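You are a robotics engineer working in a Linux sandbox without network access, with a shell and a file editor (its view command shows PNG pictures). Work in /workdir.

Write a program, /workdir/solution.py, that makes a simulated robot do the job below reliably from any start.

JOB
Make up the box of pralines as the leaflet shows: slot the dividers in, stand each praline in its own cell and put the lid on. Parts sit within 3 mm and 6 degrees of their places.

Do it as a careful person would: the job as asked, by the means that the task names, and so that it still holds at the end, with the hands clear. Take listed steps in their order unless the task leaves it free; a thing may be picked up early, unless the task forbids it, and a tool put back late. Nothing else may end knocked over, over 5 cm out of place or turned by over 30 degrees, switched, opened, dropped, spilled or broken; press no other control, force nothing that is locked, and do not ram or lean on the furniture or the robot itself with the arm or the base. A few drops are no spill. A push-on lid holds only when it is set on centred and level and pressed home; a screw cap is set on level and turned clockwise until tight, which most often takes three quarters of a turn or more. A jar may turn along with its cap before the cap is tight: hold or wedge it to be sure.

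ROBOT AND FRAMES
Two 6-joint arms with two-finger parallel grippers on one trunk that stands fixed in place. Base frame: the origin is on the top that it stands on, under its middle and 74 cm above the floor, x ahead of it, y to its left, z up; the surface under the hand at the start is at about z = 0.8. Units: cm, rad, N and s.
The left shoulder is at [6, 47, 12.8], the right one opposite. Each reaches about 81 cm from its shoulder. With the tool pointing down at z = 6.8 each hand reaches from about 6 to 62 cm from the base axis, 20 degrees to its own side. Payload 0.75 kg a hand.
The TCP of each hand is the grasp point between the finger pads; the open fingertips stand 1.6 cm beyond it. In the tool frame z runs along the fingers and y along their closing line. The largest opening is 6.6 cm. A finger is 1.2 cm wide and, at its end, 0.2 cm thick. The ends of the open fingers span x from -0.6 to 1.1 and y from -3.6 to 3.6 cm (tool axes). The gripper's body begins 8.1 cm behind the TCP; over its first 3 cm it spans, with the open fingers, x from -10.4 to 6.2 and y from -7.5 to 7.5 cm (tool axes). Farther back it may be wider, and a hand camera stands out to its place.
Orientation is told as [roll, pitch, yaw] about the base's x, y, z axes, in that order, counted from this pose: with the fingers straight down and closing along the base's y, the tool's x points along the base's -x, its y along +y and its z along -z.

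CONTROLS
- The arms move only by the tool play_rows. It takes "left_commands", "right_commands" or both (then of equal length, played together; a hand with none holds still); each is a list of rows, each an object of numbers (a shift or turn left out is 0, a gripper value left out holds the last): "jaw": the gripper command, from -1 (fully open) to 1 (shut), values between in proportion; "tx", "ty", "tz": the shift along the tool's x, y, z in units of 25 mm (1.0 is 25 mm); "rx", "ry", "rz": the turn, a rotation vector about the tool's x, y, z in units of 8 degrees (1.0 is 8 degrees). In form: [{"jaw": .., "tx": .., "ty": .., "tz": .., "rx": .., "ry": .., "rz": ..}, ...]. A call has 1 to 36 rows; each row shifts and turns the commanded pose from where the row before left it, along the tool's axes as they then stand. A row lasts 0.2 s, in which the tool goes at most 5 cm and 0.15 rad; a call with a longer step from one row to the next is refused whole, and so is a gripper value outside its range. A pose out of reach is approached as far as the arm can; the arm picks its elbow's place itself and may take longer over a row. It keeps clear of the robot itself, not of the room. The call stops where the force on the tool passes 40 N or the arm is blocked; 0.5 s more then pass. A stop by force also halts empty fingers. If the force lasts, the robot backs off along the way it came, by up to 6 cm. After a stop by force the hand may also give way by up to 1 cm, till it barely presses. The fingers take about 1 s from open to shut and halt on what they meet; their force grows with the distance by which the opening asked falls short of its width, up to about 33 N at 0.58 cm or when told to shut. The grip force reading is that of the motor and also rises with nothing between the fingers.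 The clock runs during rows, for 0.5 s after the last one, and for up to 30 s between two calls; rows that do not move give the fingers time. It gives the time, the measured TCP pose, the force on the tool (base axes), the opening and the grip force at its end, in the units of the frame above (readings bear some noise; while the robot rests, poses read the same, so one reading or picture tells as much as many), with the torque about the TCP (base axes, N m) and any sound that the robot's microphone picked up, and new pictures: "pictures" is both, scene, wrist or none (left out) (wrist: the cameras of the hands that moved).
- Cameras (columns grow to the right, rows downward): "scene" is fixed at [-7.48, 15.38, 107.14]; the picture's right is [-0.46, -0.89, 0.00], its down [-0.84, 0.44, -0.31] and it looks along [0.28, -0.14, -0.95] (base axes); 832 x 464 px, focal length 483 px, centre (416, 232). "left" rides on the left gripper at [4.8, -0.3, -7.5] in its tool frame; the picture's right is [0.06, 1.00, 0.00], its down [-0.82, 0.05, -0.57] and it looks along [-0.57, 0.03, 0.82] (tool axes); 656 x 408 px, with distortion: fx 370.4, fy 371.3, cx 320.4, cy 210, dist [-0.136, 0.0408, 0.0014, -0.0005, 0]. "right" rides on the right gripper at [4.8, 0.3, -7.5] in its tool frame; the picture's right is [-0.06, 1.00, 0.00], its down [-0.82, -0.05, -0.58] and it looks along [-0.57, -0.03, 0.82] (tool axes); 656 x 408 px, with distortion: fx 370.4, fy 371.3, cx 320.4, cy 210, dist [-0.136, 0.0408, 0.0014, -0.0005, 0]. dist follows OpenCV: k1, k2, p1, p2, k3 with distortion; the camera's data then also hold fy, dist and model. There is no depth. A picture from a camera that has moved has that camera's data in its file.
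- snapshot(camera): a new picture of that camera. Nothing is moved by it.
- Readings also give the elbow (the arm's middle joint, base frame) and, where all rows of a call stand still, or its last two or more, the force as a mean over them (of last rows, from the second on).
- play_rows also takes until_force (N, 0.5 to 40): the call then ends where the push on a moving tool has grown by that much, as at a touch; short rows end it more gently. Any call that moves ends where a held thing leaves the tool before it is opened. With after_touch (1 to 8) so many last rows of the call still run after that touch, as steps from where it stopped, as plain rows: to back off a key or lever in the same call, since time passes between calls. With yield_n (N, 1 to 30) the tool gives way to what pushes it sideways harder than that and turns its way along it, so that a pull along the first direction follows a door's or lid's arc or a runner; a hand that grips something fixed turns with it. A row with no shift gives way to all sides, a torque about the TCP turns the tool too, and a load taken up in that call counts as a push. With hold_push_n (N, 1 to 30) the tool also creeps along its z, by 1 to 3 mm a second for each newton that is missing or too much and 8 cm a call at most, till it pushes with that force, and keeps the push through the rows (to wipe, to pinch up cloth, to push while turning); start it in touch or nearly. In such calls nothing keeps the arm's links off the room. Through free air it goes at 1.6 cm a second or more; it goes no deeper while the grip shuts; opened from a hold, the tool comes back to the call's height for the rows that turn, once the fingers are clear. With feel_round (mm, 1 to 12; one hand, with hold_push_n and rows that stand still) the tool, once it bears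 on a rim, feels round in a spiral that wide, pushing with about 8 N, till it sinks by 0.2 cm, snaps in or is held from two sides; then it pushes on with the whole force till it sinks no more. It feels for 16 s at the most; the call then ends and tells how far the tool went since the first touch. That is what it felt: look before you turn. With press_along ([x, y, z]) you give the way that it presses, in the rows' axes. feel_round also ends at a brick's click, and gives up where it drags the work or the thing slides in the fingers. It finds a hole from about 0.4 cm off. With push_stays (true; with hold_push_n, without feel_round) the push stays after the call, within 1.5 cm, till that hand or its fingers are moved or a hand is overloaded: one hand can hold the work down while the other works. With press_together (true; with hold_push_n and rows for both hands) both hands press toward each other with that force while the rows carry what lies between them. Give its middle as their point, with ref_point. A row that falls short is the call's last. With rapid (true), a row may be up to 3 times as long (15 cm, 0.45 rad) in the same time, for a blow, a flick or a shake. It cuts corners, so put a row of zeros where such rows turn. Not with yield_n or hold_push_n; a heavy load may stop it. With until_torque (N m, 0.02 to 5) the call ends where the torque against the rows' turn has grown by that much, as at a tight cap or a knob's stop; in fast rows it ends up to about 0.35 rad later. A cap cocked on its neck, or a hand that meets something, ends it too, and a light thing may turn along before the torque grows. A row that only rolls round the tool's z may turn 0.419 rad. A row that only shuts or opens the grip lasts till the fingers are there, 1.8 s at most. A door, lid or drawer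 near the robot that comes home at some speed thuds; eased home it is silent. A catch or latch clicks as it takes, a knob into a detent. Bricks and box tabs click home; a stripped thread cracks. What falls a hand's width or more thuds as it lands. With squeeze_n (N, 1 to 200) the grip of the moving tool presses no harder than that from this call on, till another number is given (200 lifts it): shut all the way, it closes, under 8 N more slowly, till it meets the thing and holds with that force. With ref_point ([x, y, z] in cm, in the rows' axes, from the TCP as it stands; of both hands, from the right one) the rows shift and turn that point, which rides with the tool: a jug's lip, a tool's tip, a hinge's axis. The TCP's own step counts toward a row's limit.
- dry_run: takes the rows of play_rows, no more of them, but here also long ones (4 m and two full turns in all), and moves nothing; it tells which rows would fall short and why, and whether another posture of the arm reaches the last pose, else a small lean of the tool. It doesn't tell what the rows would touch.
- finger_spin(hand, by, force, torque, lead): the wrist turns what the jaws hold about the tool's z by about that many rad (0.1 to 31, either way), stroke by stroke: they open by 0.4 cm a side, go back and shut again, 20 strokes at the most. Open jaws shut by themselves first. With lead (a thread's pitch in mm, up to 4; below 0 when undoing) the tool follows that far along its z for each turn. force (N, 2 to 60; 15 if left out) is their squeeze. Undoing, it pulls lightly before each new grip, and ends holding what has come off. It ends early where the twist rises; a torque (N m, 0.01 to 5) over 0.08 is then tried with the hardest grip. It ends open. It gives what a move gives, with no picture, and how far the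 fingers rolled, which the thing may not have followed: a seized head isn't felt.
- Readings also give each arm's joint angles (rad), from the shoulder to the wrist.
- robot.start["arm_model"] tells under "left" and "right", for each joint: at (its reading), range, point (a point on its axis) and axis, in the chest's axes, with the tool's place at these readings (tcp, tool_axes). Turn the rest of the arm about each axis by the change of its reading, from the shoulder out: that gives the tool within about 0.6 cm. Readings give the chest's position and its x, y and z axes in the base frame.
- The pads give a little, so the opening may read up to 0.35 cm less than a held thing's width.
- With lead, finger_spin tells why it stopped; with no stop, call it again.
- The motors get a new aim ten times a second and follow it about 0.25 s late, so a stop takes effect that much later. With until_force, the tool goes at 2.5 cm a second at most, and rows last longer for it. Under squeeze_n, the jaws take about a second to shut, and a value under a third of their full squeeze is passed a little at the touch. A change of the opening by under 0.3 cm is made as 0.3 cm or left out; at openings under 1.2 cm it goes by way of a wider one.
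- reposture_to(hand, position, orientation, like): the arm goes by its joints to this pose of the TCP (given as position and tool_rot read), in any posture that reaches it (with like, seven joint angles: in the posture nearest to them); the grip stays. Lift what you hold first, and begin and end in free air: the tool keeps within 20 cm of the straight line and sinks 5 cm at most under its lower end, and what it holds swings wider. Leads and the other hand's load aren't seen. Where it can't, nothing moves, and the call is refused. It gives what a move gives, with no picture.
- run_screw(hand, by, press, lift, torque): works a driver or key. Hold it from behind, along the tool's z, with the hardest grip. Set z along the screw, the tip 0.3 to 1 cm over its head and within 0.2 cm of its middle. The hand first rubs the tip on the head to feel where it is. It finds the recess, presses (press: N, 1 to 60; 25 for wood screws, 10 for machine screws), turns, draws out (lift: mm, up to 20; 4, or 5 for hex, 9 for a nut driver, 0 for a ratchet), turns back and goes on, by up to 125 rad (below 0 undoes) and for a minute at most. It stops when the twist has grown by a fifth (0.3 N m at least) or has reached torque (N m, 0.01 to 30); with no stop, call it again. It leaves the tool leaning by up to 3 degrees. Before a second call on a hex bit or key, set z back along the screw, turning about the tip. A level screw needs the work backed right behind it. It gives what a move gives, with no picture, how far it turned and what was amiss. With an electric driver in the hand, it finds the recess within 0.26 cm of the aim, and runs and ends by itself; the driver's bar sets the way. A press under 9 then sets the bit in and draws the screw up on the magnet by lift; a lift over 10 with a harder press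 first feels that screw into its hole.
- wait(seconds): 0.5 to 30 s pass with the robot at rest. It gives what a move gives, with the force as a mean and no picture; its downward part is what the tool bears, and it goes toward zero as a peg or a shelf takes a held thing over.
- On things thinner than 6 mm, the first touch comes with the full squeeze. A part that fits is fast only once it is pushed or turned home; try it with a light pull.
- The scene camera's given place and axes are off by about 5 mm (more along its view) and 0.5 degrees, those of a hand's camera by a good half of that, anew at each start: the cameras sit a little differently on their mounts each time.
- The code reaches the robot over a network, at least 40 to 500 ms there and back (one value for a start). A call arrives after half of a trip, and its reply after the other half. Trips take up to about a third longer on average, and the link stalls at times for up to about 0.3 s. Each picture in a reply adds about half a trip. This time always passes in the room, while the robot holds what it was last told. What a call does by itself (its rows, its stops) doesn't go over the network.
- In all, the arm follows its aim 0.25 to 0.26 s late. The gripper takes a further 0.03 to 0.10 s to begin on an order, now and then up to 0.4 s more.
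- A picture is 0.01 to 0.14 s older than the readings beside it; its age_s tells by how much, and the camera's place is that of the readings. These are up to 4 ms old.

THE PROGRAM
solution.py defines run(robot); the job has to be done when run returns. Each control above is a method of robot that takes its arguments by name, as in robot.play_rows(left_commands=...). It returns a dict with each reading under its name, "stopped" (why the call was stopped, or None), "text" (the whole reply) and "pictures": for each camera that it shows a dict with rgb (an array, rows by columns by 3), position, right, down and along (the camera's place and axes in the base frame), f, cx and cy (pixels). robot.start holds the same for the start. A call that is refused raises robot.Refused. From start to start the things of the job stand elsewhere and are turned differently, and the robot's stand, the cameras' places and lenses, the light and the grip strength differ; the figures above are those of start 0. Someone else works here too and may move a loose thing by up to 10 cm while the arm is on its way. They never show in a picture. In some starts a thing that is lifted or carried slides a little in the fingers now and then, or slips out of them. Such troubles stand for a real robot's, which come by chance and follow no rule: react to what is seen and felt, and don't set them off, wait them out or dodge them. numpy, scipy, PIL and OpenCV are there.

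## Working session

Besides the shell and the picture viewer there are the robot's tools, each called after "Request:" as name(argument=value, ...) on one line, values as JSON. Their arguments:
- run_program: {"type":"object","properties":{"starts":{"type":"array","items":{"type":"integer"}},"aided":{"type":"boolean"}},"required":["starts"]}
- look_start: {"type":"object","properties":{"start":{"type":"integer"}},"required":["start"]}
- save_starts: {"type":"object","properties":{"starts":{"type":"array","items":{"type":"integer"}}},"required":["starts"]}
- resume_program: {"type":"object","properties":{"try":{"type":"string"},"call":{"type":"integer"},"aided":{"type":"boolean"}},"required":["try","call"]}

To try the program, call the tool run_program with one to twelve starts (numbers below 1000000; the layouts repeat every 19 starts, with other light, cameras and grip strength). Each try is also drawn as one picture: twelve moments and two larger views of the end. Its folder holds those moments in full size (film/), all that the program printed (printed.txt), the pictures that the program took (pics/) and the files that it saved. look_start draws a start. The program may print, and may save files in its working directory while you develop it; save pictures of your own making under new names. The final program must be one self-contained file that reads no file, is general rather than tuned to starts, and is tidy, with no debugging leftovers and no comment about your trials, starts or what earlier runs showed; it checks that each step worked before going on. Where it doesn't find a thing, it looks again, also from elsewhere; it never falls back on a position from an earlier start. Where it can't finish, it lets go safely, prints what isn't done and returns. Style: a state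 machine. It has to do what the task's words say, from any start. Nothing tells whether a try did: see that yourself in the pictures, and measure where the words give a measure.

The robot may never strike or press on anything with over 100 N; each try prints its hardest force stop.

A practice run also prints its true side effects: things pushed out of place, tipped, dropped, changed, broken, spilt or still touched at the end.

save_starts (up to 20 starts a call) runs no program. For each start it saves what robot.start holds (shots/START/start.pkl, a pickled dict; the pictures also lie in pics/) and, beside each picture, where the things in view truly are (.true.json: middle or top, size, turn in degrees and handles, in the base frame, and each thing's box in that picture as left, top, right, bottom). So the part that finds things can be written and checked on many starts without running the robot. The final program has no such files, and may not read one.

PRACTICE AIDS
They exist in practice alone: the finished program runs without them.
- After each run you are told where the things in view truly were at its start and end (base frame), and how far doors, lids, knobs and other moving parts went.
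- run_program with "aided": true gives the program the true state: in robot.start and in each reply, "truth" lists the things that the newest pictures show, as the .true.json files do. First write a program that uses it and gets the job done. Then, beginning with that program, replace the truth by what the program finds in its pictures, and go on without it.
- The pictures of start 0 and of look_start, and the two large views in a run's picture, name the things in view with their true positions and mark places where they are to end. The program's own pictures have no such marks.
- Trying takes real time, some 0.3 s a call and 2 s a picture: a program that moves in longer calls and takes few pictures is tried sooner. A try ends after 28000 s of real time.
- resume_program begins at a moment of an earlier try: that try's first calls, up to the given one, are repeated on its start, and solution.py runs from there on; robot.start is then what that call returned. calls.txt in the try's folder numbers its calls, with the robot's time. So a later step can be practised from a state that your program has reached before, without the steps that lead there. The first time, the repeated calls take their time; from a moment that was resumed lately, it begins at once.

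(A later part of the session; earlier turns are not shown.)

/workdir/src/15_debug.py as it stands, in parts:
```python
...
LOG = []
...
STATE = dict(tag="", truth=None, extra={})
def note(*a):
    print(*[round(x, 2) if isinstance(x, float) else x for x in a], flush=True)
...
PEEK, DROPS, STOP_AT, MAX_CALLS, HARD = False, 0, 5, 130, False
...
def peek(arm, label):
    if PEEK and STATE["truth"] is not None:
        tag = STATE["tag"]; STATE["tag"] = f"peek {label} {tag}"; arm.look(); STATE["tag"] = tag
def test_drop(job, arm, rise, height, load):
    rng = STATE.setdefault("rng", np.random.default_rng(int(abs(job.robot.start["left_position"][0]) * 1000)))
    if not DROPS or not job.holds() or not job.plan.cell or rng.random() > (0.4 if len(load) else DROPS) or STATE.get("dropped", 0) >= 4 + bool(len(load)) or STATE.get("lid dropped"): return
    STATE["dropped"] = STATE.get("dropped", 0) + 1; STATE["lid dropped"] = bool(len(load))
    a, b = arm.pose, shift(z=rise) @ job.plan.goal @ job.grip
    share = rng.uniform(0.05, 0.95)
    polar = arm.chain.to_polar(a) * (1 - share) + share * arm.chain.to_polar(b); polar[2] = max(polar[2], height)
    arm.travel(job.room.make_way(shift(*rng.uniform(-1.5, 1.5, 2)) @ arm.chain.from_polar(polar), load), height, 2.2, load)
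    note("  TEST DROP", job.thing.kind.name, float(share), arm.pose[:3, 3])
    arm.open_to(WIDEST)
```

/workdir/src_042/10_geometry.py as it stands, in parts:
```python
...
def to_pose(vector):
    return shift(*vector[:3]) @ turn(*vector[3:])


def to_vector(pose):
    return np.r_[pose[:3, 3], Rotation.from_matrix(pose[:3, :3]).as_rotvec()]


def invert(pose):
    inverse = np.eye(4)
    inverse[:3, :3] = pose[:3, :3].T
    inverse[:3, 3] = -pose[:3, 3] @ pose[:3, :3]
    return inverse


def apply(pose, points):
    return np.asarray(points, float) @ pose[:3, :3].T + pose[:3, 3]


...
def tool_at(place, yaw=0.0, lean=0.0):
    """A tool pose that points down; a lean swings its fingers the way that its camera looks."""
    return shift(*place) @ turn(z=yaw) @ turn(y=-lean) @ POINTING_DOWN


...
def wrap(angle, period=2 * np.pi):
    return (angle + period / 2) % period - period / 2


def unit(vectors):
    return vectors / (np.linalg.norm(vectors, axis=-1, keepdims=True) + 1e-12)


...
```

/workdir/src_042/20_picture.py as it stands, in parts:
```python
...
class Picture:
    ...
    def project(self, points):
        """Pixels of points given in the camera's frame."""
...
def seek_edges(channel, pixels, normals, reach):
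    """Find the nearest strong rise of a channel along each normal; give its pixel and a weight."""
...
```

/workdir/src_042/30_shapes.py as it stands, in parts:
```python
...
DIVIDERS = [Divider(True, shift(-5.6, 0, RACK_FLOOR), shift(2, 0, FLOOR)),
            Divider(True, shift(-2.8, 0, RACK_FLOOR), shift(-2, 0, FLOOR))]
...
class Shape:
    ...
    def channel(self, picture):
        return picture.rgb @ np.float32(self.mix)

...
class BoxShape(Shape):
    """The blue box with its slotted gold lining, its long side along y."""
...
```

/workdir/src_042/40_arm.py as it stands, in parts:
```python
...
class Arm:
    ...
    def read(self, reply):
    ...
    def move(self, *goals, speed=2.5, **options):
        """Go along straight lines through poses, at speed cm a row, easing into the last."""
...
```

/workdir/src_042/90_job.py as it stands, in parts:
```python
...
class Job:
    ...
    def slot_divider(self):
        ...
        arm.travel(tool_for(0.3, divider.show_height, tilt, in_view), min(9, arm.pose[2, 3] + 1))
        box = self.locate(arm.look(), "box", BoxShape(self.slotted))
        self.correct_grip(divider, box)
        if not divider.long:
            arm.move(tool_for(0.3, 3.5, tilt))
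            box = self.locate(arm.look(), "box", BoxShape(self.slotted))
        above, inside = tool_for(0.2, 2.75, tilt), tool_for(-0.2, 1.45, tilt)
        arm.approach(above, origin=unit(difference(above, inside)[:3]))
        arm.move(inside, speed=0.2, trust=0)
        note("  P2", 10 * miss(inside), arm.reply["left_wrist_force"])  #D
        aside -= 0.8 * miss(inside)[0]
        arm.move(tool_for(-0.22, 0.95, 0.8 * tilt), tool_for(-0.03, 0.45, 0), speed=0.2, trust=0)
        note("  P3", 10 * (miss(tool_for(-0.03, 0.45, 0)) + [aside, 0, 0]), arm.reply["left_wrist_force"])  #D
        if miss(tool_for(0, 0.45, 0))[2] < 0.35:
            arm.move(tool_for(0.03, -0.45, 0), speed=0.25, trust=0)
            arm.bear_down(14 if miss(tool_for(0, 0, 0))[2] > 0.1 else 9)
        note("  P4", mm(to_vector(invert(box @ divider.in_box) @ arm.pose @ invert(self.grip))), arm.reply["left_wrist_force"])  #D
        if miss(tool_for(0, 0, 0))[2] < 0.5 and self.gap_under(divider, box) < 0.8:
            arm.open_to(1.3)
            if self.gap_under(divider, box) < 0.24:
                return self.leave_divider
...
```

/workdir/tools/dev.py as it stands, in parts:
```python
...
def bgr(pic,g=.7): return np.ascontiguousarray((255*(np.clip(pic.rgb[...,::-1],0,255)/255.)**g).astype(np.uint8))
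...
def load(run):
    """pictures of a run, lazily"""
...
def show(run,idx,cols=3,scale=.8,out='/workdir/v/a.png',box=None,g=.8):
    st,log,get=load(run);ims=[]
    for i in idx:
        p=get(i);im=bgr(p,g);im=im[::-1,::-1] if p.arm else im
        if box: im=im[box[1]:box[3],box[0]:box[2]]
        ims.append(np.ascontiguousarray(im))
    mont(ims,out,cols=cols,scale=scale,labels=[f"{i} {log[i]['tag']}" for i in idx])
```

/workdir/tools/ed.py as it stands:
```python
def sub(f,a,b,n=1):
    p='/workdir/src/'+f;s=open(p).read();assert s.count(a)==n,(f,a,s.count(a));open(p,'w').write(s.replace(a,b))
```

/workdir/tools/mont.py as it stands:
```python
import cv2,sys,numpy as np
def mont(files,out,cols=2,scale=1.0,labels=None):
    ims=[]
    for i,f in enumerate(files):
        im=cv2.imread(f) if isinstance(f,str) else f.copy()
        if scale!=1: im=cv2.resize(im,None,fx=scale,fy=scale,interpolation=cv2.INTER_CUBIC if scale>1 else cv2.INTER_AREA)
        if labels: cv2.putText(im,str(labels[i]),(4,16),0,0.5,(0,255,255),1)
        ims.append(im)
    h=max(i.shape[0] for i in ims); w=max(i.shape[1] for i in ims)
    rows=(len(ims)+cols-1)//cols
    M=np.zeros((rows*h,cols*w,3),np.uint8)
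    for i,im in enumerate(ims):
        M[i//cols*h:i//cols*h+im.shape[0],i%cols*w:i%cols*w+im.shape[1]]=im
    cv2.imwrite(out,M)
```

```bash
cd /workdir && cat tools/dev.py; sed -n 1,94p src/30_shapes.py; ls runs/043_start76005/pics | grep png | tail -22
```

```text
import sys,glob,pickle,time,os
sys.path.insert(0,'/workdir/tools')
for _p in sorted(glob.glob('/workdir/src/[0-9]*.py')):
    exec(compile(open(_p).read(),_p,'exec'))
from mont import mont
np.set_printoptions(suppress=True,linewidth=220,precision=2)
class FakeRobot:
    def __init__(s,st): s.start=st
def survey(n):
    st,rk,log=pickle.load(open(f'/workdir/runs/005_start{n}/log.pkl','rb'));rb=FakeRobot(st)
    arms={c:Arm(rb,c) for c in('left','right')};pics=[]
    for l in log:
        a=arms.get(l['cam'])
        if a:a.read(l['read'])
        p=Picture(l['pic'],a);p.tag=l['tag'];p.truth=l['truth'];pics.append(p)
    return st,rk,arms,pics
def bgr(pic,g=.7): return np.ascontiguousarray((255*(np.clip(pic.rgb[...,::-1],0,255)/255.)**g).astype(np.uint8))
def dots(im,uv,col=(0,255,0),s=1,r=1):
    for u in uv: cv2.circle(im,tuple(np.round(((u+.5)*s-.5)*8).astype(int)),int(r*8),col,-1,cv2.LINE_AA,3)
    return im
def overlay(pic,shape,pose,s=1):
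    im=cv2.resize(bgr(pic),None,fx=s,fy=s,interpolation=cv2.INTER_CUBIC)
    P,D=shape.visible_edges(pic,pose,.2)
    return dots(im,pic.project(apply(pose,P)),s=s,r=.8)[::-1,::-1].copy()
def load(run):
    """pictures of a run, lazily"""
    d=glob.glob(f'/workdir/runs/{run}')[0];st,log=pickle.load(open(d+'/log.pkl','rb'));rb=FakeRobot(st)
    files=sorted(glob.glob(d+'/pics/*.png'),key=lambda f:int(os.path.basename(f).split('_')[0]));files=[f for f in files if not os.path.basename(f).startswith('000')]
    import copy
    arms={c:Arm(rb,c) for c in('left','right')}
    def get(i,final=False):
        l=log[i];rgb=cv2.imread(files[i])[...,::-1].copy();assert int(rgb.sum())==l['sum'],(files[i],len(files),len(log))
        a=None
        if l['cam']!='scene':
            a=copy.copy(arms[l['cam']]);m=[x for x in log if x['cam']==l['cam']][-1] if final else l
            a.joints=l['joints'];a.opening=l['opening'];a.joint_errors=m['errors'];a.mount=m['mount']
        p=Picture(dict(l['data'],rgb=rgb),a);p.tag=l['tag'];p.truth=l['truth'];p.extra=l['extra'];p.index=i
        if 'anchor' in l: p.box,p.correction=l['anchor']
        return p
    return st,log,get
def show(run,idx,cols=3,scale=.8,out='/workdir/v/a.png',box=None,g=.8):
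    st,log,get=load(run);ims=[]
    for i in idx:
        p=get(i);im=bgr(p,g);im=im[::-1,::-1] if p.arm else im
        if box: im=im[box[1]:box[3],box[0]:box[2]]
        ims.append(np.ascontiguousarray(im))
    mont(ims,out,cols=cols,scale=scale,labels=[f"{i} {log[i]['tag']}" for i in idx])
# ---------------------------------------------------------------- box, rack and dividers

PITCH = 4.0
FLOOR, RIM = 1.2, 2.98
DIVIDER_HEIGHT = 1.8
RACK_FLOOR = 0.8


@dataclass(eq=False)
class Divider:
    """A divider: the pose of the middle of its lower edge in the rack and in the box, y along it."""
    long: bool
    in_rack: np.ndarray
    in_box: np.ndarray

    @property
    def half_length(self):
        return 8.2 if self.long else 6.2

    @property
    def show_height(self):
        """How high over the floor of the box its ends show best to the watching hand."""
        return 3.3 if self.long else 9.0


DIVIDERS = [Divider(True, shift(-5.6, 0, RACK_FLOOR), shift(2, 0, FLOOR)),
            Divider(True, shift(-2.8, 0, RACK_FLOOR), shift(-2, 0, FLOOR))]
DIVIDERS += [Divider(False, shift(2.8 * k, 0, RACK_FLOOR), shift(0, PITCH * (k - 1), FLOOR) @ turn(z=np.pi / 2))
             for k in range(3)]


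class Shape:
    """A thing built of convex prisms, each with a tone from 0 (dark) to 1 (bright); nan is unknown."""
    backdrop = np.nan
    mix = (1.0, 0.0, -0.9)  # the blend of red, green and blue in which the tones show

    def __init__(self):
        self.planes, self.tones, self.edges = [], [], []

    def plate(self, pose, outline, thickness, tone, top=None, tracked=True):
        """Add a plate with an outline in the y and z of a pose, between two values of its x."""
        near, far = (apply(pose, [(x, y, z) for y, z in outline]) for x in thickness)
        following = np.roll(near, -1, 0)
        faces = np.array([near[:3], far[:3], *zip(near, following, far)])
        normals = unit(np.cross(faces[:, 1] - faces[:, 0], faces[:, 2] - faces[:, 0]))
        normals *= np.sign((normals * (faces[:, 0] - (near + far).mean(0) / 2)).sum(1))[:, None]
        planes, tones = np.tile([0, 0, 1, 1e6], (8, 1)), np.full(8, float(tone))
        planes[:len(faces)] = np.c_[normals, (normals * faces[:, 0]).sum(1)]
        if top is not None:
            tones[planes[:, 2] > 0.9] = top
        self.planes.append(planes)
        self.tones.append(tones)
        if tracked:
            self.edges += [*zip(near, following), *zip(far, np.roll(far, -1, 0)), *zip(near, far)]

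    def block(self, pose, xs, ys, zs, tone, **options):
        self.plate(pose, [(ys[0], zs[0]), (ys[1], zs[0]), (ys[1], zs[1]), (ys[0], zs[1])], xs, tone, **options)

    def comb(self, pose, teeth, half_length, height, thickness, tone, **options):
        """Add a row of plates parted by slots with flared mouths."""
        slot = np.array([(0.157, 0), (0.157, height - 0.41), (0.27, height)])
        end = np.array([(half_length, 0), (half_length, height)])
        for k in range(teeth):
            left = slot + [(k - teeth / 2) * PITCH, 0] if k else end * [-1, 1]
            right = slot * [-1, 1] + [(k + 1 - teeth / 2) * PITCH, 0] if k < teeth - 1 else end
            self.plate(pose, np.r_[left[::-1], right], thickness, tone, **options)

    def divider(self, divider, pose, tone):
        faces, length = (-0.105, 0.105), divider.half_length
        if divider.long:
            self.comb(pose, 4, length, DIVIDER_HEIGHT, faces, tone, top=1.0)
            self.block(pose, faces, (-5, 5), (0, DIVIDER_HEIGHT / 2), tone, tracked=False)
        else:
            self.comb(pose @ shift(z=DIVIDER_HEIGHT) @ turn(y=np.pi), 3, length, DIVIDER_HEIGHT, faces, tone, top=1.0)
            self.block(pose, faces, (-3, 3), (DIVIDER_HEIGHT / 2, DIVIDER_HEIGHT), tone, top=1.0, tracked=False)

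    def hand(self, tool):
        """Add a shut hand, which only hides things."""
        self.plate(tool, [(-3.4, -5), (3.4, -5), (0.4, 1.7), (-0.4, 1.7)], (-0.9, 1.2), np.nan, tracked=False)

    def trace(self, origin, rays):
        """The depth and the tone of what each ray meets first."""
        planes = np.array(self.planes, np.float32)
        rates = (rays.astype(np.float32) @ planes[..., :3].reshape(-1, 3).T).reshape(len(rays), len(planes), 8)
        rates[np.abs(rates) < 1e-9] = 1e-9
        depths = (planes[..., 3] - planes[..., :3] @ origin.astype(np.float32)) / rates
        entries = np.where(rates < 0, depths, -1e9)
        entry = entries.max(2)
        entry[(entry > np.where(rates > 0, depths, 1e9).min(2)) | (entry < 0)] = np.inf
        rows, first = np.arange(len(rays)), entry.argmin(1)
        tones = np.array(self.tones)[first, entries[rows, first].argmax(1)]
        return entry[rows, first], np.where(np.isfinite(entry[rows, first]), tones, self.backdrop)

    def visible_edges(self, picture, pose, spacing=0.35):
067_right.png
072_left.png
074_left.png
079_left.png
085_left.png
087_right.png
097_left.png
098_right.png
106_left.png
107_right.png
116_left.png
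117_right.png
124_left.png
125_right.png
132_left.png
133_right.png
142_left.png
143_right.png
151_left.png
153_right.png
159_left.png
160_right.png
```

```bash
cd /workdir && cat > /tmp/e.py <<'E'
exec(open('tools/ed.py').read())
sub('90_job.py','''        arm.move(inside, speed=0.2, trust=0)
''','''        peek_both(self, "P1")  #D
        arm.move(inside, speed=0.2, trust=0)
        peek_both(self, "P2")  #D
''')
sub('90_job.py','''        note("  P3", 10''','''        peek_both(self, "P3")  #D
        note("  P3", 10''')
sub('15_debug.py','def test_drop','''def peek_both(job, label):
    for arm in job.arms: peek(arm, label)
    if PEEK and STATE["truth"]: note("  TRUE", label, len(LOG) - 2, [{k: v for k, v in t.items() if k not in ("box", "size")} for t in STATE["truth"] if "divider" in str(t.get("name"))][:1] if isinstance(STATE["truth"], list) else str(STATE["truth"])[:600])
def test_drop''')
E
python /tmp/e.py; sed -i 's/^PEEK, DROPS, STOP_AT, MAX_CALLS, HARD = .*/PEEK, DROPS, STOP_AT, MAX_CALLS, HARD = True, 0, 5, 100, False/' src/15_debug.py && python build.py
```

```text
(no output)
```

Request:
run_program(starts=[76005], aided=true)

```text
start 76005: the program ran to its end; ended at 224 s after 112 calls; force stops 0; side effects: none; picture: runs/044_start76005/film.png
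truly, at the start (base frame, cm): long divider middle [20.9, 21.0, 1.7], turned -90.0 degrees; long divider middle [23.7, 21.0, 1.7], turned -90.0 degrees; short divider middle [26.5, 21.0, 1.7], turned -90.0 degrees; short divider middle [29.3, 21.0, 1.7], turned -90.0 degrees; short divider middle [32.1, 21.0, 1.7], turned -90.0 degrees; dark praline middle [33.0, -33.9, 2.6], turned 144.0 degrees; dark praline middle [49.4, -21.5, 1.2], turned 129.0 degrees; dark praline middle [38.7, -50.4, 1.2], turned -10.0 degrees; dark praline middle [43.7, -24.3, 1.2], turned 51.0 degrees; cherry praline middle [45.7, -43.5, 1.3], turned -121.0 degrees; cherry praline middle [26.3, -49.3, 1.3], turned 65.0 degrees; cherry praline middle [26.7, -28.8, 2.7], turned 169.0 degrees; cherry praline middle [34.1, -26.1, 2.7], turned 69.0 degrees; pistachio praline middle [18.1, -28.9, 1.2], turned -99.0 degrees; pistachio praline middle [50.3, -10.5, 1.2], turned 175.0 degrees; layered praline middle [32.7, -52.0, 1.2], turned 80.0 degrees
truly, at the end (base frame, cm): long divider middle [33.1, -5.1, 2.1], turned -90.0 degrees; long divider middle [23.7, 21.0, 1.7], turned -90.0 degrees; short divider middle [26.5, 21.0, 1.7], turned -90.0 degrees; short divider middle [29.3, 21.0, 1.7], turned -90.0 degrees; short divider middle [32.1, 21.0, 1.7], turned -90.0 degrees; dark praline middle [33.0, -33.9, 2.6], turned 144.0 degrees; dark praline middle [49.4, -21.5, 1.2], turned 129.0 degrees; dark praline middle [38.7, -50.4, 1.2], turned -10.0 degrees; dark praline middle [43.7, -24.3, 1.2], turned 51.0 degrees; cherry praline middle [45.7, -43.5, 1.3], turned -121.0 degrees; cherry praline middle [26.3, -49.3, 1.3], turned 65.0 degrees; cherry praline middle [26.7, -28.8, 2.7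], turned 169.0 degrees; cherry praline middle [34.1, -26.1, 2.7], turned 69.0 degrees; pistachio praline middle [18.1, -28.9, 1.2], turned -99.0 degrees; pistachio praline middle [50.3, -10.5, 1.2], turned 175.0 degrees; layered praline middle [32.7, -52.0, 1.2], turned 80.0 degrees
```

```bash
cd /workdir && cut -c1-330 runs/044_start76005/printed.txt | grep -v "^ *$" | sed -n 22,80p
```

```text
  approach 1 [-0.08 -0.19  0.61  0.08  0.1  -0.05]
  grip 0.12 25.9
STATE slot_divider 65 140.8
  locate box 28 0.85 80 [ 0.08 -0.38  0.91]
  locate box 29 0.79 151 [-0.59 -0.01 -0.07]
  watch 0.98 164 slip [-0.06  0.29  0.29] at [ 1.01  4.33 33.92  3.69 -0.22  0.37]
  approach 2 [ 0.03 -0.14 -0.88  0.14  0.14  0.37]
  TRUE P1 30 [{'name': 'long divider', 'centre': [33.0, -4.8, 5.0], 'yaw': -90.0, 'tilt': 4, 'foot_top_z': [3.6, 6.4]}]
  TRUE P2 32 [{'name': 'long divider', 'centre': [33.1, -5.2, 3.5], 'yaw': -90.0, 'tilt': 4, 'foot_top_z': [2.1, 5.0]}]
  P2 [ 0.45  0.73 -0.69] [-8.3, 15.3, 0.8]
  TRUE P3 34 [{'name': 'long divider', 'centre': [33.1, -5.0, 2.3], 'yaw': -90.0, 'tilt': 0, 'foot_top_z': [1.3, 3.2]}]
  P3 [ 0.45  0.41 -2.86] [11.2, -21.5, -1.8]
  P4 [ 0.94 -1.28 -0.35 -1.21 -0.14  0.2 ] [6.9, -13.3, 5.5]
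  locate box 36 0.79 150 [-0.85  1.02 -0.14]
  watch 0.95 159 slip [0.41 0.33 0.71] at [-0.03 -0.86 -0.03 -0.49  0.17  0.  ]
  locate box 37 0.78 149 [-0.71  0.94 -0.03]
  watch 0.84 127 slip [0.49 0.13 0.64] at [-0.02 -0.89 -0.14 -0.56  0.15 -0.  ]
STATE leave_divider 86 167.0
STATE take_divider 87 169.6
  locate rack 38 0.98 131 [0.6  0.18 0.28]
  approach 1 [ 0.34  0.52 -0.5   0.05  0.36 -0.04]
  grip 0.12 26.2
STATE slot_divider 93 180.4
  locate box 39 0.89 119 [-0.48  0.34  0.62]
  locate box 40 0.68 175 [-0.51  0.98 -0.32]
  watch 1.0 166 slip [0.04 0.47 0.15] at [-0.42  2.13 33.84  3.65 -0.46 -0.03]
  approach 2 [-0.58 -0.78  0.39  0.03 -0.06 -0.04]
  TRUE P1 41 [{'name': 'long divider', 'centre': [33.1, -5.1, 2.1], 'yaw': -90.0, 'tilt': 0, 'foot_top_z': [1.2, 3.0]}]
  TRUE P2 43 [{'name': 'long divider', 'centre': [33.1, -5.1, 2.1], 'yaw': -90.0, 'tilt': 0, 'foot_top_z': [1.2, 3.0]}]
  P2 [1.54 0.9  3.1 ] [-8.8, 22.5, 0.9]
  TRUE P3 45 [{'name': 'long divider', 'centre': [33.1, -5.1, 2.1], 'yaw': -90.0, 'tilt': 0, 'foot_top_z': [1.2, 3.0]}]
  P3 [ 1.15 -0.96  7.46] [9.0, -19.3, 3.2]
  P4 [ 1.51 -1.45 11.88 -0.45 -0.77 -0.26] [9.0, -19.3, 3.2]
Setback: the divider did not go into its slots
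STATE slot_divider 107 200.6
Not done: dividers not slotted in: 4; pralines not in their cells: 12; lid not on: 1
calls 112 clock 223.4
```

```bash
cd /workdir && cat > /tmp/v.py <<'E'
exec(open('tools/dev.py').read())
show('044_start76005',[41,42,43,44,45,46],cols=2,scale=1.1)
E
python /tmp/v.py
```

```text
(no output)
```

View /workdir/v/a.png

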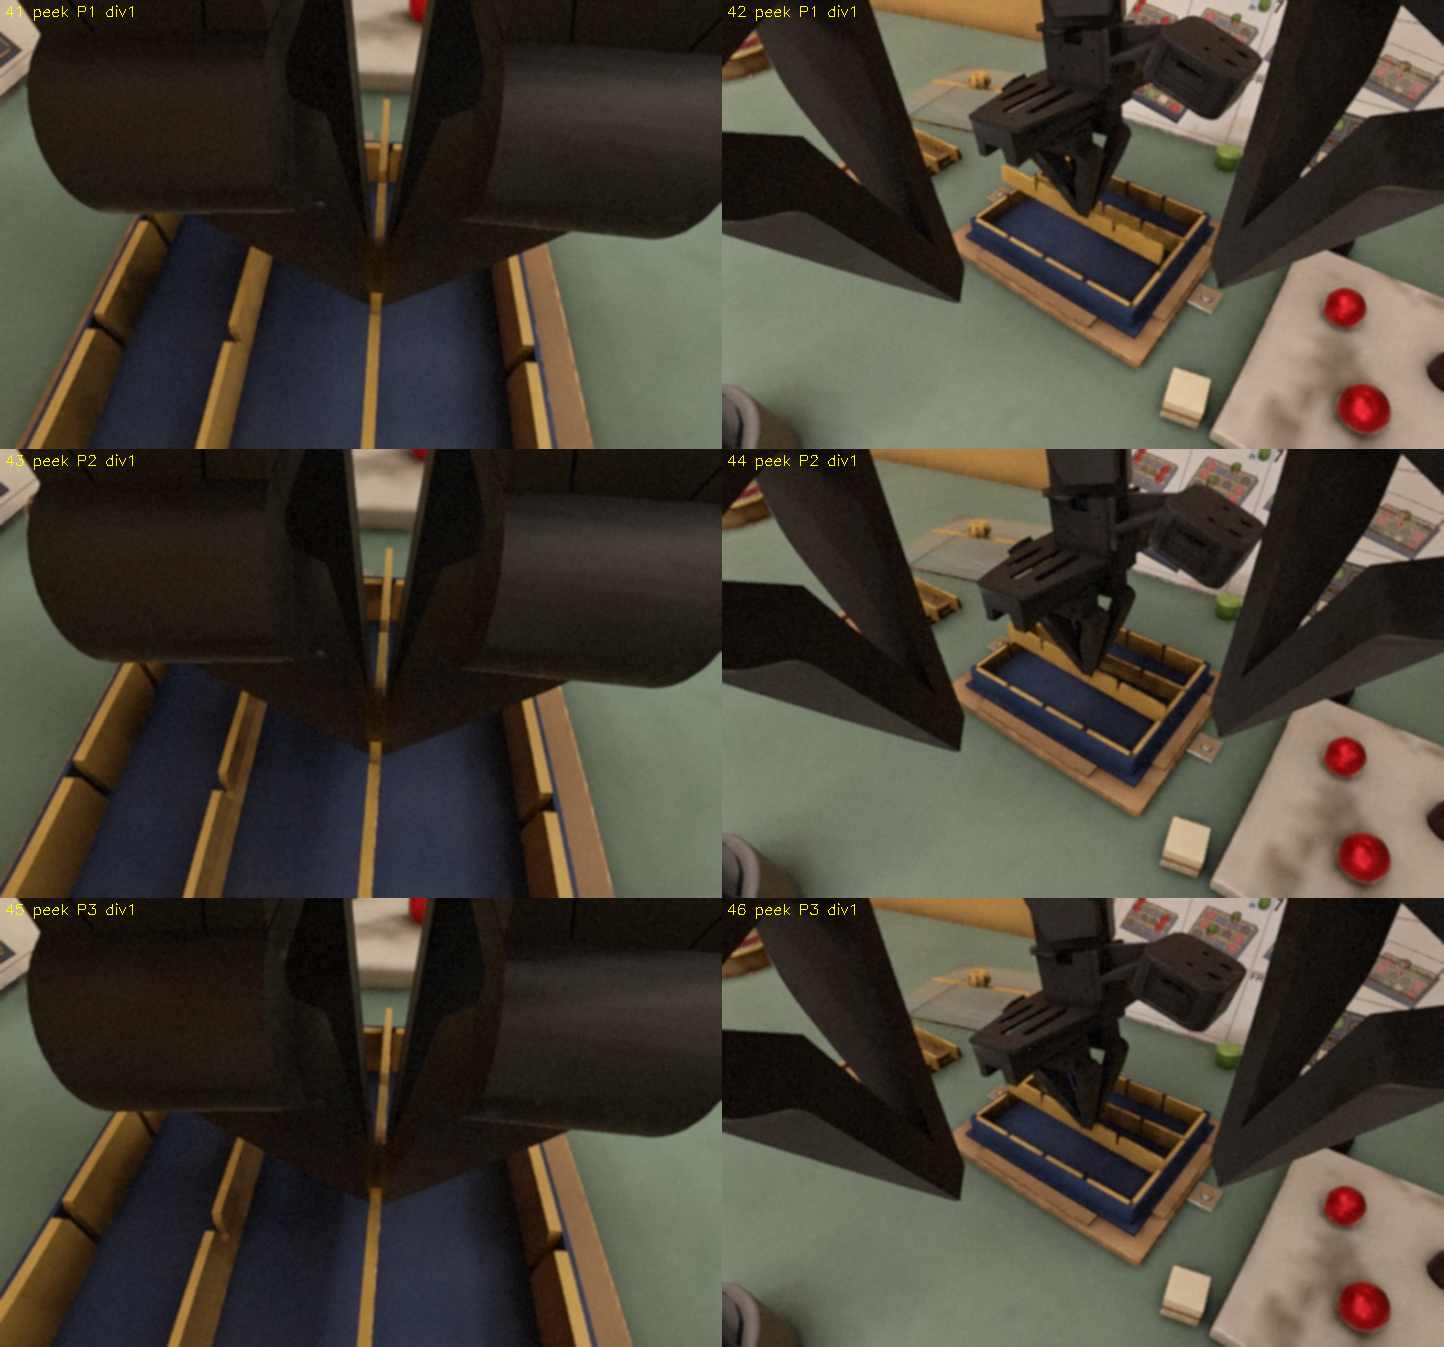

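```bash
cd /workdir && cat > /tmp/v.py <<'E'
exec(open('tools/dev.py').read())
st,log,get=load('044_start76005')
ims=[]
for i in [30,32,34,41,43,45]:
    im=bgr(get(i),.7)[::-1,::-1][70:190,310:390]
    ims.append(cv2.resize(np.ascontiguousarray(im),None,fx=3,fy=3,interpolation=cv2.INTER_CUBIC))
    print(i,[ (t['centre'],t['yaw'],t['tilt'],t['foot_top_z']) for t in log[i]['truth'] if 'long' in t['name']])
top=np.hstack(ims)
ims=[]
for i in [33,44,46]:
    im=bgr(get(i),.7)[::-1,::-1][135:205,225:321]
    ims.append(cv2.resize(np.ascontiguousarray(im),None,fx=5,fy=5,interpolation=cv2.INTER_CUBIC))
mid=np.hstack(ims);ims=[]
for i in [33,44,46]:
    im=bgr(get(i),.7)[::-1,::-1][205:275,350:446]
    ims.append(cv2.resize(np.ascontiguousarray(im),None,fx=5,fy=5,interpolation=cv2.INTER_CUBIC))
cv2.imwrite('v/a.png',np.vstack([top,mid,np.hstack(ims)]))
E
python /tmp/v.py
```

```text
30 [([33.0, -4.8, 5.0], -90.0, 4, [3.6, 6.4]), ([23.7, 21.0, 1.7], -90.0, 0, [0.8, 2.6])]
32 [([33.1, -5.2, 3.5], -90.0, 4, [2.1, 5.0]), ([23.7, 21.0, 1.7], -90.0, 0, [0.8, 2.6])]
34 [([33.1, -5.0, 2.3], -90.0, 0, [1.3, 3.2]), ([23.7, 21.0, 1.7], -90.0, 0, [0.8, 2.6])]
41 [([33.1, -5.1, 2.1], -90.0, 0, [1.2, 3.0]), ([29.1, -4.8, 4.9], -90.0, 3, [3.5, 6.3])]
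43 [([33.1, -5.1, 2.1], -90.0, 0, [1.2, 3.0]), ([29.2, -5.2, 4.0], -91.0, 3, [2.6, 5.4])]
45 [([33.1, -5.1, 2.1], -90.0, 0, [1.2, 3.0]), ([29.2, -5.2, 3.4], -91.0, 3, [2.1, 4.8])]
```

View /workdir/v/a.png

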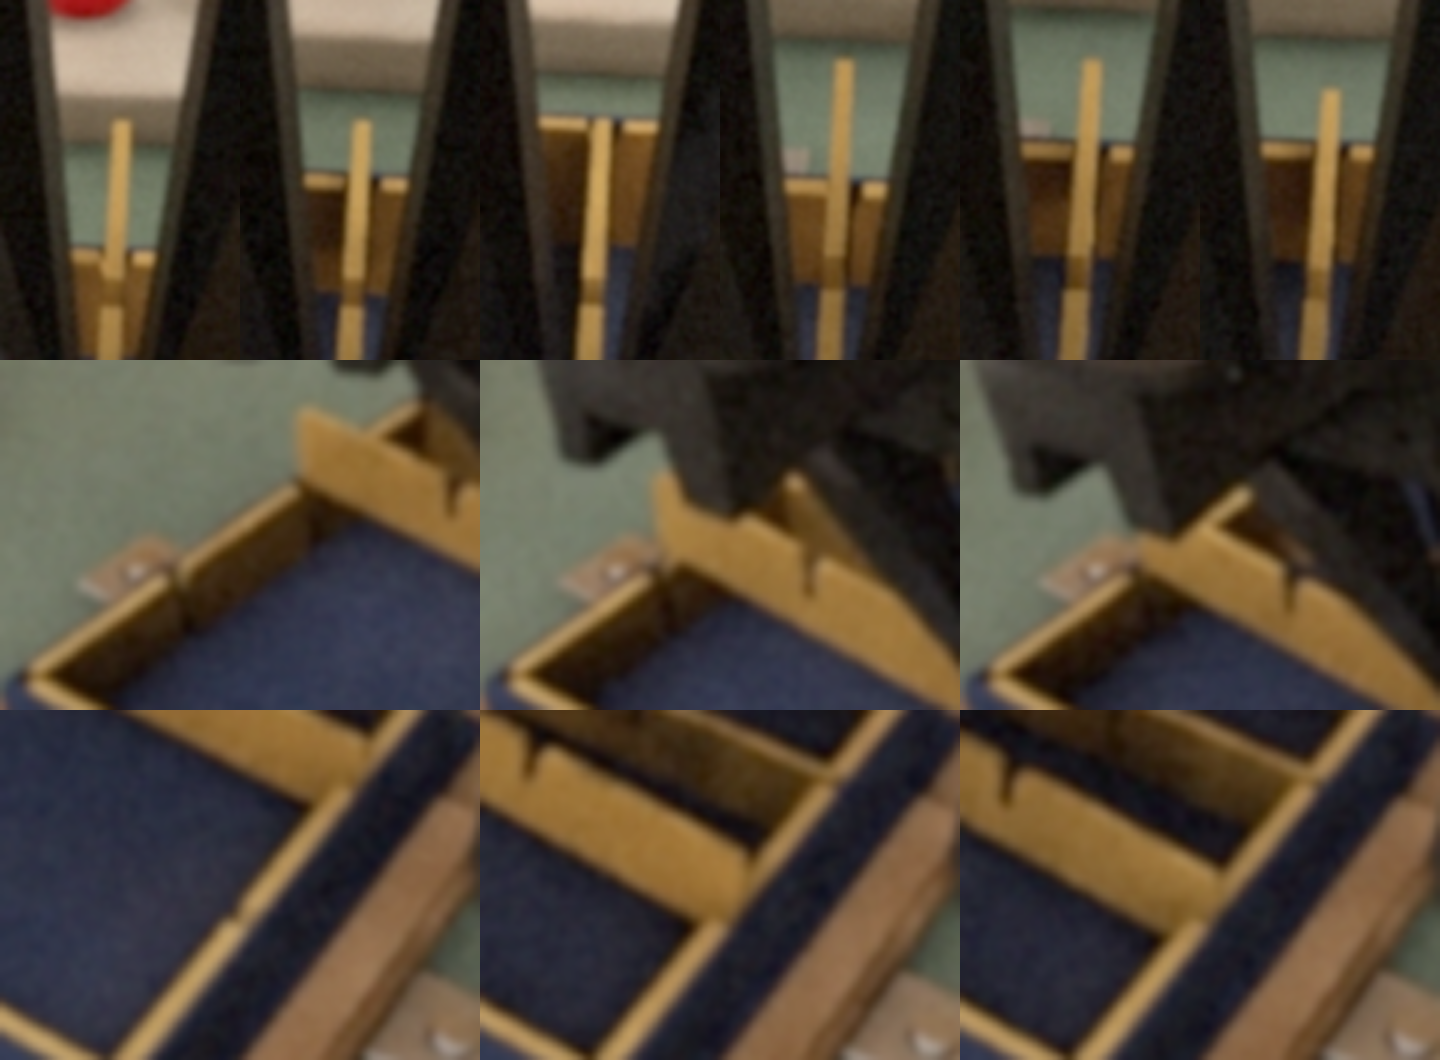

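```bash
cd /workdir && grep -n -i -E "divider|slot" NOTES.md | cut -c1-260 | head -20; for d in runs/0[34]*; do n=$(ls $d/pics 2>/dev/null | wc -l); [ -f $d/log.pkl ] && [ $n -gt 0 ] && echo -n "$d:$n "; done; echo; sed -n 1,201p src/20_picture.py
```

```text
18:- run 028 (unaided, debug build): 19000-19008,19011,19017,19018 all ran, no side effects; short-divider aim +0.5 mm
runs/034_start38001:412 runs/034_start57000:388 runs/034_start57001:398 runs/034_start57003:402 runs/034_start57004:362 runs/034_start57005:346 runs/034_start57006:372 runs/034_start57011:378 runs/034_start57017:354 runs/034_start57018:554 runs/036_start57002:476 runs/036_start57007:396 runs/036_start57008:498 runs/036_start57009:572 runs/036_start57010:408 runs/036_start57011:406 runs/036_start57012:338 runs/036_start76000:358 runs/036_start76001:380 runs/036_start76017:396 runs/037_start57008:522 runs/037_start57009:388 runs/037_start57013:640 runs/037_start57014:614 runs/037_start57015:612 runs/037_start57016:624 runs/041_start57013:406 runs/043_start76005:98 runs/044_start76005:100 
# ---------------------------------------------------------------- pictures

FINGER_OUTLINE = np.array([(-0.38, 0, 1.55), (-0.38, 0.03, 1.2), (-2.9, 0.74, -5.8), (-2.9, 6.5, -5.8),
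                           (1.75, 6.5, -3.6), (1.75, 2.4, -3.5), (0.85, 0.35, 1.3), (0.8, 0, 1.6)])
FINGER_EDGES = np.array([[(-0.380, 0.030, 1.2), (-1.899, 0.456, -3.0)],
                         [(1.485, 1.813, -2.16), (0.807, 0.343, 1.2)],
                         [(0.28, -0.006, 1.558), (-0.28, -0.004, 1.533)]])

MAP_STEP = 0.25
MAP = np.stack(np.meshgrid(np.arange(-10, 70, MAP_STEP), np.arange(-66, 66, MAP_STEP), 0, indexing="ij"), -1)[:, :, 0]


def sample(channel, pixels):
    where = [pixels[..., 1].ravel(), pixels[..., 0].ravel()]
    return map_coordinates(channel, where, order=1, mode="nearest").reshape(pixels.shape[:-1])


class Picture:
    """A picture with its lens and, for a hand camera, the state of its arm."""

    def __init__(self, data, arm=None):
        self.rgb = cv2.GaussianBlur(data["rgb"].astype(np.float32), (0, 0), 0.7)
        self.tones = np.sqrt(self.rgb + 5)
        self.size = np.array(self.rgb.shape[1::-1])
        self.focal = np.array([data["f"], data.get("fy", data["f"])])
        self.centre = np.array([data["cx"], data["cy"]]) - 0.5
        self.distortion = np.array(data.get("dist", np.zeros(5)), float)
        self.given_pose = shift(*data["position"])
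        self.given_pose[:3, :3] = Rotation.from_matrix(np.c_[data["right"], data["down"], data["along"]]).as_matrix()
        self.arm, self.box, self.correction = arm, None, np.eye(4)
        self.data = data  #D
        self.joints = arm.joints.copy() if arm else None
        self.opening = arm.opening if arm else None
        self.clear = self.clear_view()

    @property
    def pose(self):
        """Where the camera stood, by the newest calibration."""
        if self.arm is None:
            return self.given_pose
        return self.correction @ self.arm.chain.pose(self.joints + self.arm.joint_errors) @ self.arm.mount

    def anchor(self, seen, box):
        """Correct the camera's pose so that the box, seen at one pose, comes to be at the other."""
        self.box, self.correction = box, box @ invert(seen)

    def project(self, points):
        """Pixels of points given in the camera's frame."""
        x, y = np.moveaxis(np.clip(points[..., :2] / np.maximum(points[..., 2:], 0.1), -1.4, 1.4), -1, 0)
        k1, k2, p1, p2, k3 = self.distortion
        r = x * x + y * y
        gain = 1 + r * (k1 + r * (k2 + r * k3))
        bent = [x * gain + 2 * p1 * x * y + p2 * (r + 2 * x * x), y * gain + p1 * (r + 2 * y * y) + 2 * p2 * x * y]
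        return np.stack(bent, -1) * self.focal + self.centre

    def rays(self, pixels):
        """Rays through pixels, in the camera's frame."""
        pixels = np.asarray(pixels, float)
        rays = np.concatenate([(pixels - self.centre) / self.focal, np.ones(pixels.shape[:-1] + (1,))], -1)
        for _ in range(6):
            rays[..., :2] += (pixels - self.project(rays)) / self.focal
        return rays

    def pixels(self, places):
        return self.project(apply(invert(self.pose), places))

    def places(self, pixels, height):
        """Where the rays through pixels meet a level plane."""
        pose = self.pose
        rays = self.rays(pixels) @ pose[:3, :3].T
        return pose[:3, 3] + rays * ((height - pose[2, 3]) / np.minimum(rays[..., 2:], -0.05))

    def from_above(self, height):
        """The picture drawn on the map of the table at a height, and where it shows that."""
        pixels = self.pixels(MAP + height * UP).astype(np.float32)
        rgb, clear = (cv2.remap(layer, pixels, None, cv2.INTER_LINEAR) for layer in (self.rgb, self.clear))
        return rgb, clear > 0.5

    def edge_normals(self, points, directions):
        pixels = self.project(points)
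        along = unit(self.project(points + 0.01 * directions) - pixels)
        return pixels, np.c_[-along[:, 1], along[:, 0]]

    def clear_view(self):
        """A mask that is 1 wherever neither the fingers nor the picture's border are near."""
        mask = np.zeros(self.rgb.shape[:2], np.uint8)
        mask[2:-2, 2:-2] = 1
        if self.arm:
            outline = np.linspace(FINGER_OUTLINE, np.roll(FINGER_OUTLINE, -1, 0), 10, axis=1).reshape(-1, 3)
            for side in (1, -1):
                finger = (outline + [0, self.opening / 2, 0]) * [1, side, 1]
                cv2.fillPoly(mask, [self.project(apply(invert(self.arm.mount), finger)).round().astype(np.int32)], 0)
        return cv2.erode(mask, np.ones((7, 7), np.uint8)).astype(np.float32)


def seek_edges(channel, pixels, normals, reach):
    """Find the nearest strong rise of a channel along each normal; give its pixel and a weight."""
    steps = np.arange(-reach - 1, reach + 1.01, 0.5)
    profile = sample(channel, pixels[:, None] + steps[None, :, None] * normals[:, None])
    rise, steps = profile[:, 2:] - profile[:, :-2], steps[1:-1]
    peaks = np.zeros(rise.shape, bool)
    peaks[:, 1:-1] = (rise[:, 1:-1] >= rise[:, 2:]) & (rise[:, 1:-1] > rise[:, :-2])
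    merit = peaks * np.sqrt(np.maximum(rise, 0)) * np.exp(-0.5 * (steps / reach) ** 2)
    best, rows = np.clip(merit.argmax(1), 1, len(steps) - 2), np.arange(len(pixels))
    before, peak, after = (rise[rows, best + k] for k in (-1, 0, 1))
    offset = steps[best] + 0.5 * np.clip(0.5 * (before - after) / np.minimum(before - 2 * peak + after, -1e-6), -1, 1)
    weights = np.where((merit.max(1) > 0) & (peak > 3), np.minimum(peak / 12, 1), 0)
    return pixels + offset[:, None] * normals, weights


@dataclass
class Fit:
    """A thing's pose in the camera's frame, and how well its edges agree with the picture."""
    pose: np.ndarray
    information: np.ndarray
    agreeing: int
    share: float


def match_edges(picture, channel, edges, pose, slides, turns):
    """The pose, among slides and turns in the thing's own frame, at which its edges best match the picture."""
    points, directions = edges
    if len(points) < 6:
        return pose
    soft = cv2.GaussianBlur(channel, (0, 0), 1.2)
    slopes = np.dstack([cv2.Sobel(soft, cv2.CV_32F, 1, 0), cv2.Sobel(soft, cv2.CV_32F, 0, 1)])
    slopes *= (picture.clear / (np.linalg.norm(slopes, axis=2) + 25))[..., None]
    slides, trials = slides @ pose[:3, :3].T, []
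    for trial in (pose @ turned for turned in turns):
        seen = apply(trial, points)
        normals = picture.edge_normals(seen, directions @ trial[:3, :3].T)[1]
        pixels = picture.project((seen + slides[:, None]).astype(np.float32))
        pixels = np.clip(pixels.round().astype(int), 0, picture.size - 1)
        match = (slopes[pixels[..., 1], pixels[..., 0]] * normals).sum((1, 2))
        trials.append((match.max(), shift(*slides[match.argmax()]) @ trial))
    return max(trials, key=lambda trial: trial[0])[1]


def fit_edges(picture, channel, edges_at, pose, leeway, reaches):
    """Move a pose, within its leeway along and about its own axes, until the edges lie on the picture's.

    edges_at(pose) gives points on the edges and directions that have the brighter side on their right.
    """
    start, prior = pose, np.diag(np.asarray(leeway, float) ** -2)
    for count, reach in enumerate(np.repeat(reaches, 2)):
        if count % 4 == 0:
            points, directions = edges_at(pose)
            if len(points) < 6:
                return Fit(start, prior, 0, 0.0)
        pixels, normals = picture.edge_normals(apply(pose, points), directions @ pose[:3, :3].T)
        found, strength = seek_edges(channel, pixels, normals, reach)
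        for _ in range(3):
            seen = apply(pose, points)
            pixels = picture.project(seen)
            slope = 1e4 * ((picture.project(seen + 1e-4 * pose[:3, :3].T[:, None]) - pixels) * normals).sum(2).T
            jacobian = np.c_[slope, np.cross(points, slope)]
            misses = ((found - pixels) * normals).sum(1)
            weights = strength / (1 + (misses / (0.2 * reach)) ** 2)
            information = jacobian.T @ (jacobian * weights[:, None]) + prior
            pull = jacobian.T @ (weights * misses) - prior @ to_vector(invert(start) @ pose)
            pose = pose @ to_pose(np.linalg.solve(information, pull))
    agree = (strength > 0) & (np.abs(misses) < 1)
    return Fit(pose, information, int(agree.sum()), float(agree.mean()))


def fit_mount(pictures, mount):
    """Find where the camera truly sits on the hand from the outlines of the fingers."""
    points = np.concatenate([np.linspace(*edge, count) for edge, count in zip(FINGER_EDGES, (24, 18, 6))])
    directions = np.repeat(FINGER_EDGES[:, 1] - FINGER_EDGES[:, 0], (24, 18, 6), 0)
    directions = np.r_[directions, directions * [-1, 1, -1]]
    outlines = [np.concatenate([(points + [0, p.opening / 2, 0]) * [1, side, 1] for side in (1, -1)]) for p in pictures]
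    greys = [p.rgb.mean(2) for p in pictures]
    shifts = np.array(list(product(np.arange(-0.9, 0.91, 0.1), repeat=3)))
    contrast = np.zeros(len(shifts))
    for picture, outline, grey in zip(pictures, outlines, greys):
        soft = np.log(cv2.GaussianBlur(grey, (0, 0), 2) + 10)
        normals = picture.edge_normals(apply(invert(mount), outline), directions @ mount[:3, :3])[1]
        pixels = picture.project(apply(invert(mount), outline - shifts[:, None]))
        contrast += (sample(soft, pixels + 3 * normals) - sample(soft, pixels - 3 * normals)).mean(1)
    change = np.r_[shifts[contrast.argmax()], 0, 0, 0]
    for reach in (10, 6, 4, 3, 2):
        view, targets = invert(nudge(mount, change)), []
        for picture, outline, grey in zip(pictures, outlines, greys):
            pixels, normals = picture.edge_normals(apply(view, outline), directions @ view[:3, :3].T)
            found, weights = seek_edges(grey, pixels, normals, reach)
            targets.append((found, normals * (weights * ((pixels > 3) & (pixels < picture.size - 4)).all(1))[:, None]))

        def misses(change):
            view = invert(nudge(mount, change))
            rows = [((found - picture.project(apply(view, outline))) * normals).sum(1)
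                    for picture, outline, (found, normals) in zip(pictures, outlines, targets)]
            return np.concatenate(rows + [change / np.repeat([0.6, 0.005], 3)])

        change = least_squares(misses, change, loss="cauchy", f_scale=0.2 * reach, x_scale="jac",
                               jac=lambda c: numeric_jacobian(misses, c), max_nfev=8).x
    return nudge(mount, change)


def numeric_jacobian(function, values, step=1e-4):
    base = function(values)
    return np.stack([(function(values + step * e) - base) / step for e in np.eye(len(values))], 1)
```

```bash
cd /workdir && cat > tools/divside.py <<'E'
exec(open('/workdir/tools/dev.py').read())
def ridge(p, there, L):
    # there: divider in camera frame
    ys=np.arange(-L+0.2,L,0.15); ch=BoxShape().channel(p)
    out=[]
    for y in ys:
        if min(abs(wrap(y-(0 if L>7 else 2),4)),9)<0.4 and L>7: continue
        offs=[]
        for side in (-1,1):
            P=apply(there,[[0.105*side,y,1.8]]);px=p.project(P)
            if not ((px>4)&(px<p.size-5)).all() or P[0,2]<1: break
            d=(p.project(apply(there,[[0.105*side+.01,y,1.8]]))-px)/.01
            n=-side*unit(d);s=np.linalg.norm(d)
            f,w=seek_edges(ch,px,n,max(3,0.12*s))
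            if w[0]<0.9: break
            offs.append(float(((f-px)*unit(d)).sum()/s))
        if len(offs)==2 and abs(offs[0]-offs[1])<0.08: out.append((y,*offs))
    return np.array(out)
if __name__=='__main__':
  for run in sys.argv[1:]:
    run=os.path.basename(run);st,log,get=load(run);print(run)
    for i,l in enumerate(log):
        if l['cam']=='right' and 'div' in l['extra'] and log[i-1]['cam']=='left':
            e=l['extra'];dv=DIVIDERS[e['k']];g=invert(e['div'])@e['tool']
            v=to_vector(g@invert(tool_at((0,0,0),-np.pi/2,0)))*[0,1,1,1,0,0];g=to_pose(v)@tool_at((0,0,0),-np.pi/2,0)
            p=get(i-1);r=ridge(p,invert(g@p.arm.mount),dv.half_length)
            if len(r)<6: print('  ',i-1,e['k'],'few');continue
            m=r[:,1:].mean(1);a=r[:,0]<-1.5;b=r[:,0]>-.5
            c=np.polyfit(r[:,0],m,1)
            print('  ',i-1,e['k'],a.sum(),b.sum(),'low %.2f mid %.2f up %.2f mm  res %.2f width %.2f'%(10*np.polyval(c,-dv.half_length),10*c[1],10*np.polyval(c,dv.half_length),10*np.std(m-np.polyval(c,r[:,0])),10*np.median(r[:,2]-r[:,1])))
E
python tools/divside.py runs/043* runs/044* runs/034_start5700[0135] runs/034_start57017
```

```text
043_start76005
   28 0 26 18 low -0.13 mid 0.04 up 0.22 mm  res 0.02 width 0.07
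   30 0 29 19 low -0.19 mid 0.07 up 0.32 mm  res 0.03 width 0.05
   32 0 33 18 low -0.25 mid 0.04 up 0.33 mm  res 0.04 width 0.22
   34 0 29 17 low -0.31 mid 0.01 up 0.33 mm  res 0.08 width 0.25
   36 0 33 15 low 0.03 mid 0.05 up 0.08 mm  res 0.06 width 0.00
   38 0 32 14 low 0.03 mid 0.01 up -0.02 mm  res 0.06 width -0.00
   40 0 34 15 low 0.04 mid 0.01 up -0.02 mm  res 0.06 width -0.03
   42 0 35 14 low 0.08 mid 0.03 up -0.02 mm  res 0.03 width -0.04
   44 0 13 12 low 0.02 mid -0.02 up -0.05 mm  res 0.04 width -0.06
044_start76005
   28 0 28 19 low 0.15 mid 0.02 up -0.12 mm  res 0.02 width 0.09
   39 1 30 16 low 0.16 mid 0.01 up -0.13 mm  res 0.03 width 0.08
034_start57000
   28 0 27 15 low 0.20 mid -0.02 up -0.25 mm  res 0.03 width -0.03
   33 1 27 15 low 0.16 mid -0.01 up -0.18 mm  res 0.03 width -0.02
   38 2 28 20 low 0.15 mid 0.02 up -0.10 mm  res 0.10 width -0.04
   40 2 24 21 low 0.14 mid -0.00 up -0.15 mm  res 0.05 width -0.03
   44 3 28 3 low 0.14 mid -0.01 up -0.17 mm  res 0.03 width -0.11
   47 3 27 21 low 0.14 mid -0.01 up -0.16 mm  res 0.04 width -0.03
   49 3 24 20 low 0.12 mid 0.00 up -0.12 mm  res 0.03 width -0.05
   53 4 27 4 low 0.16 mid -0.07 up -0.30 mm  res 0.09 width -0.05
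   55 4 25 20 low 0.14 mid 0.00 up -0.14 mm  res 0.03 width -0.04
034_start57001
   28 0 23 17 low -0.08 mid -0.25 up -0.42 mm  res 0.07 width 0.62
   33 1 23 16 low -0.05 mid -0.24 up -0.43 mm  res 0.05 width 0.60
   38 2 27 20 low 0.01 mid -0.13 up -0.28 mm  res 0.11 width 0.33
   40 2 21 22 low 0.01 mid -0.13 up -0.26 mm  res 0.10 width 0.39
   44 3 29 19 low -0.01 mid -0.16 up -0.31 mm  res 0.12 width 0.33
   46 3 21 20 low -0.01 mid -0.14 up -0.28 mm  res 0.09 width 0.39
   50 4 29 21 low -0.00 mid -0.13 up -0.25 mm  res 0.13 width 0.35
   52 4 23 21 low 0.00 mid -0.17 up -0.34 mm  res 0.09 width 0.34
034_start57003
   29 0 31 15 low 0.03 mid -0.13 up -0.30 mm  res 0.07 width 0.41
   34 1 31 15 low 0.03 mid -0.14 up -0.31 mm  res 0.06 width 0.36
   39 2 23 19 low 0.02 mid -0.08 up -0.17 mm  res 0.09 width 0.28
   41 2 22 18 low 0.05 mid -0.08 up -0.20 mm  res 0.07 width 0.27
   45 3 24 3 low 0.05 mid -0.10 up -0.25 mm  res 0.11 width 0.17
   47 3 22 19 low 0.05 mid -0.08 up -0.22 mm  res 0.07 width 0.26
   51 4 25 3 low 0.08 mid -0.11 up -0.31 mm  res 0.10 width 0.18
   53 4 23 20 low 0.02 mid -0.10 up -0.22 mm  res 0.08 width 0.25
034_start57005
   28 0 32 19 low -0.25 mid -0.28 up -0.31 mm  res 0.07 width 0.61
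   33 1 32 16 low -0.06 mid -0.30 up -0.55 mm  res 0.08 width 0.53
   38 2 29 6 low 0.04 mid -0.18 up -0.40 mm  res 0.16 width 0.42
   40 2 30 12 low 0.14 mid -0.20 up -0.54 mm  res 0.10 width 0.30
   44 3 30 17 low 0.10 mid -0.09 up -0.28 mm  res 0.09 width 0.54
   46 3 27 16 low 0.00 mid -0.23 up -0.47 mm  res 0.08 width 0.40
   50 4 25 20 low -0.02 mid -0.16 up -0.29 mm  res 0.09 width 0.45
   52 4 25 19 low -0.11 mid -0.26 up -0.41 mm  res 0.08 width 0.37
034_start57017
   28 0 35 20 low 0.83 mid 0.01 up -0.81 mm  res 0.03 width 0.02
   30 0 26 18 low 0.77 mid -0.01 up -0.79 mm  res 0.03 width 0.01
   35 1 27 17 low 0.18 mid -0.01 up -0.20 mm  res 0.03 width 0.04
   37 1 29 17 low 0.17 mid -0.01 up -0.20 mm  res 0.03 width 0.06
   42 2 22 7 low 0.21 mid 0.02 up -0.17 mm  res 0.14 width -0.00
   44 2 27 9 low 0.26 mid 0.04 up -0.18 mm  res 0.05 width -0.02
   48 3 21 19 low 0.21 mid 0.04 up -0.13 mm  res 0.06 width 0.03
   50 3 25 21 low 0.18 mid 0.03 up -0.12 mm  res 0.04 width -0.00
   54 4 24 20 low 0.13 mid 0.06 up -0.01 mm  res 0.04 width -0.04
   56 4 22 20 low 0.14 mid 0.03 up -0.08 mm  res 0.03 width -0.00
```

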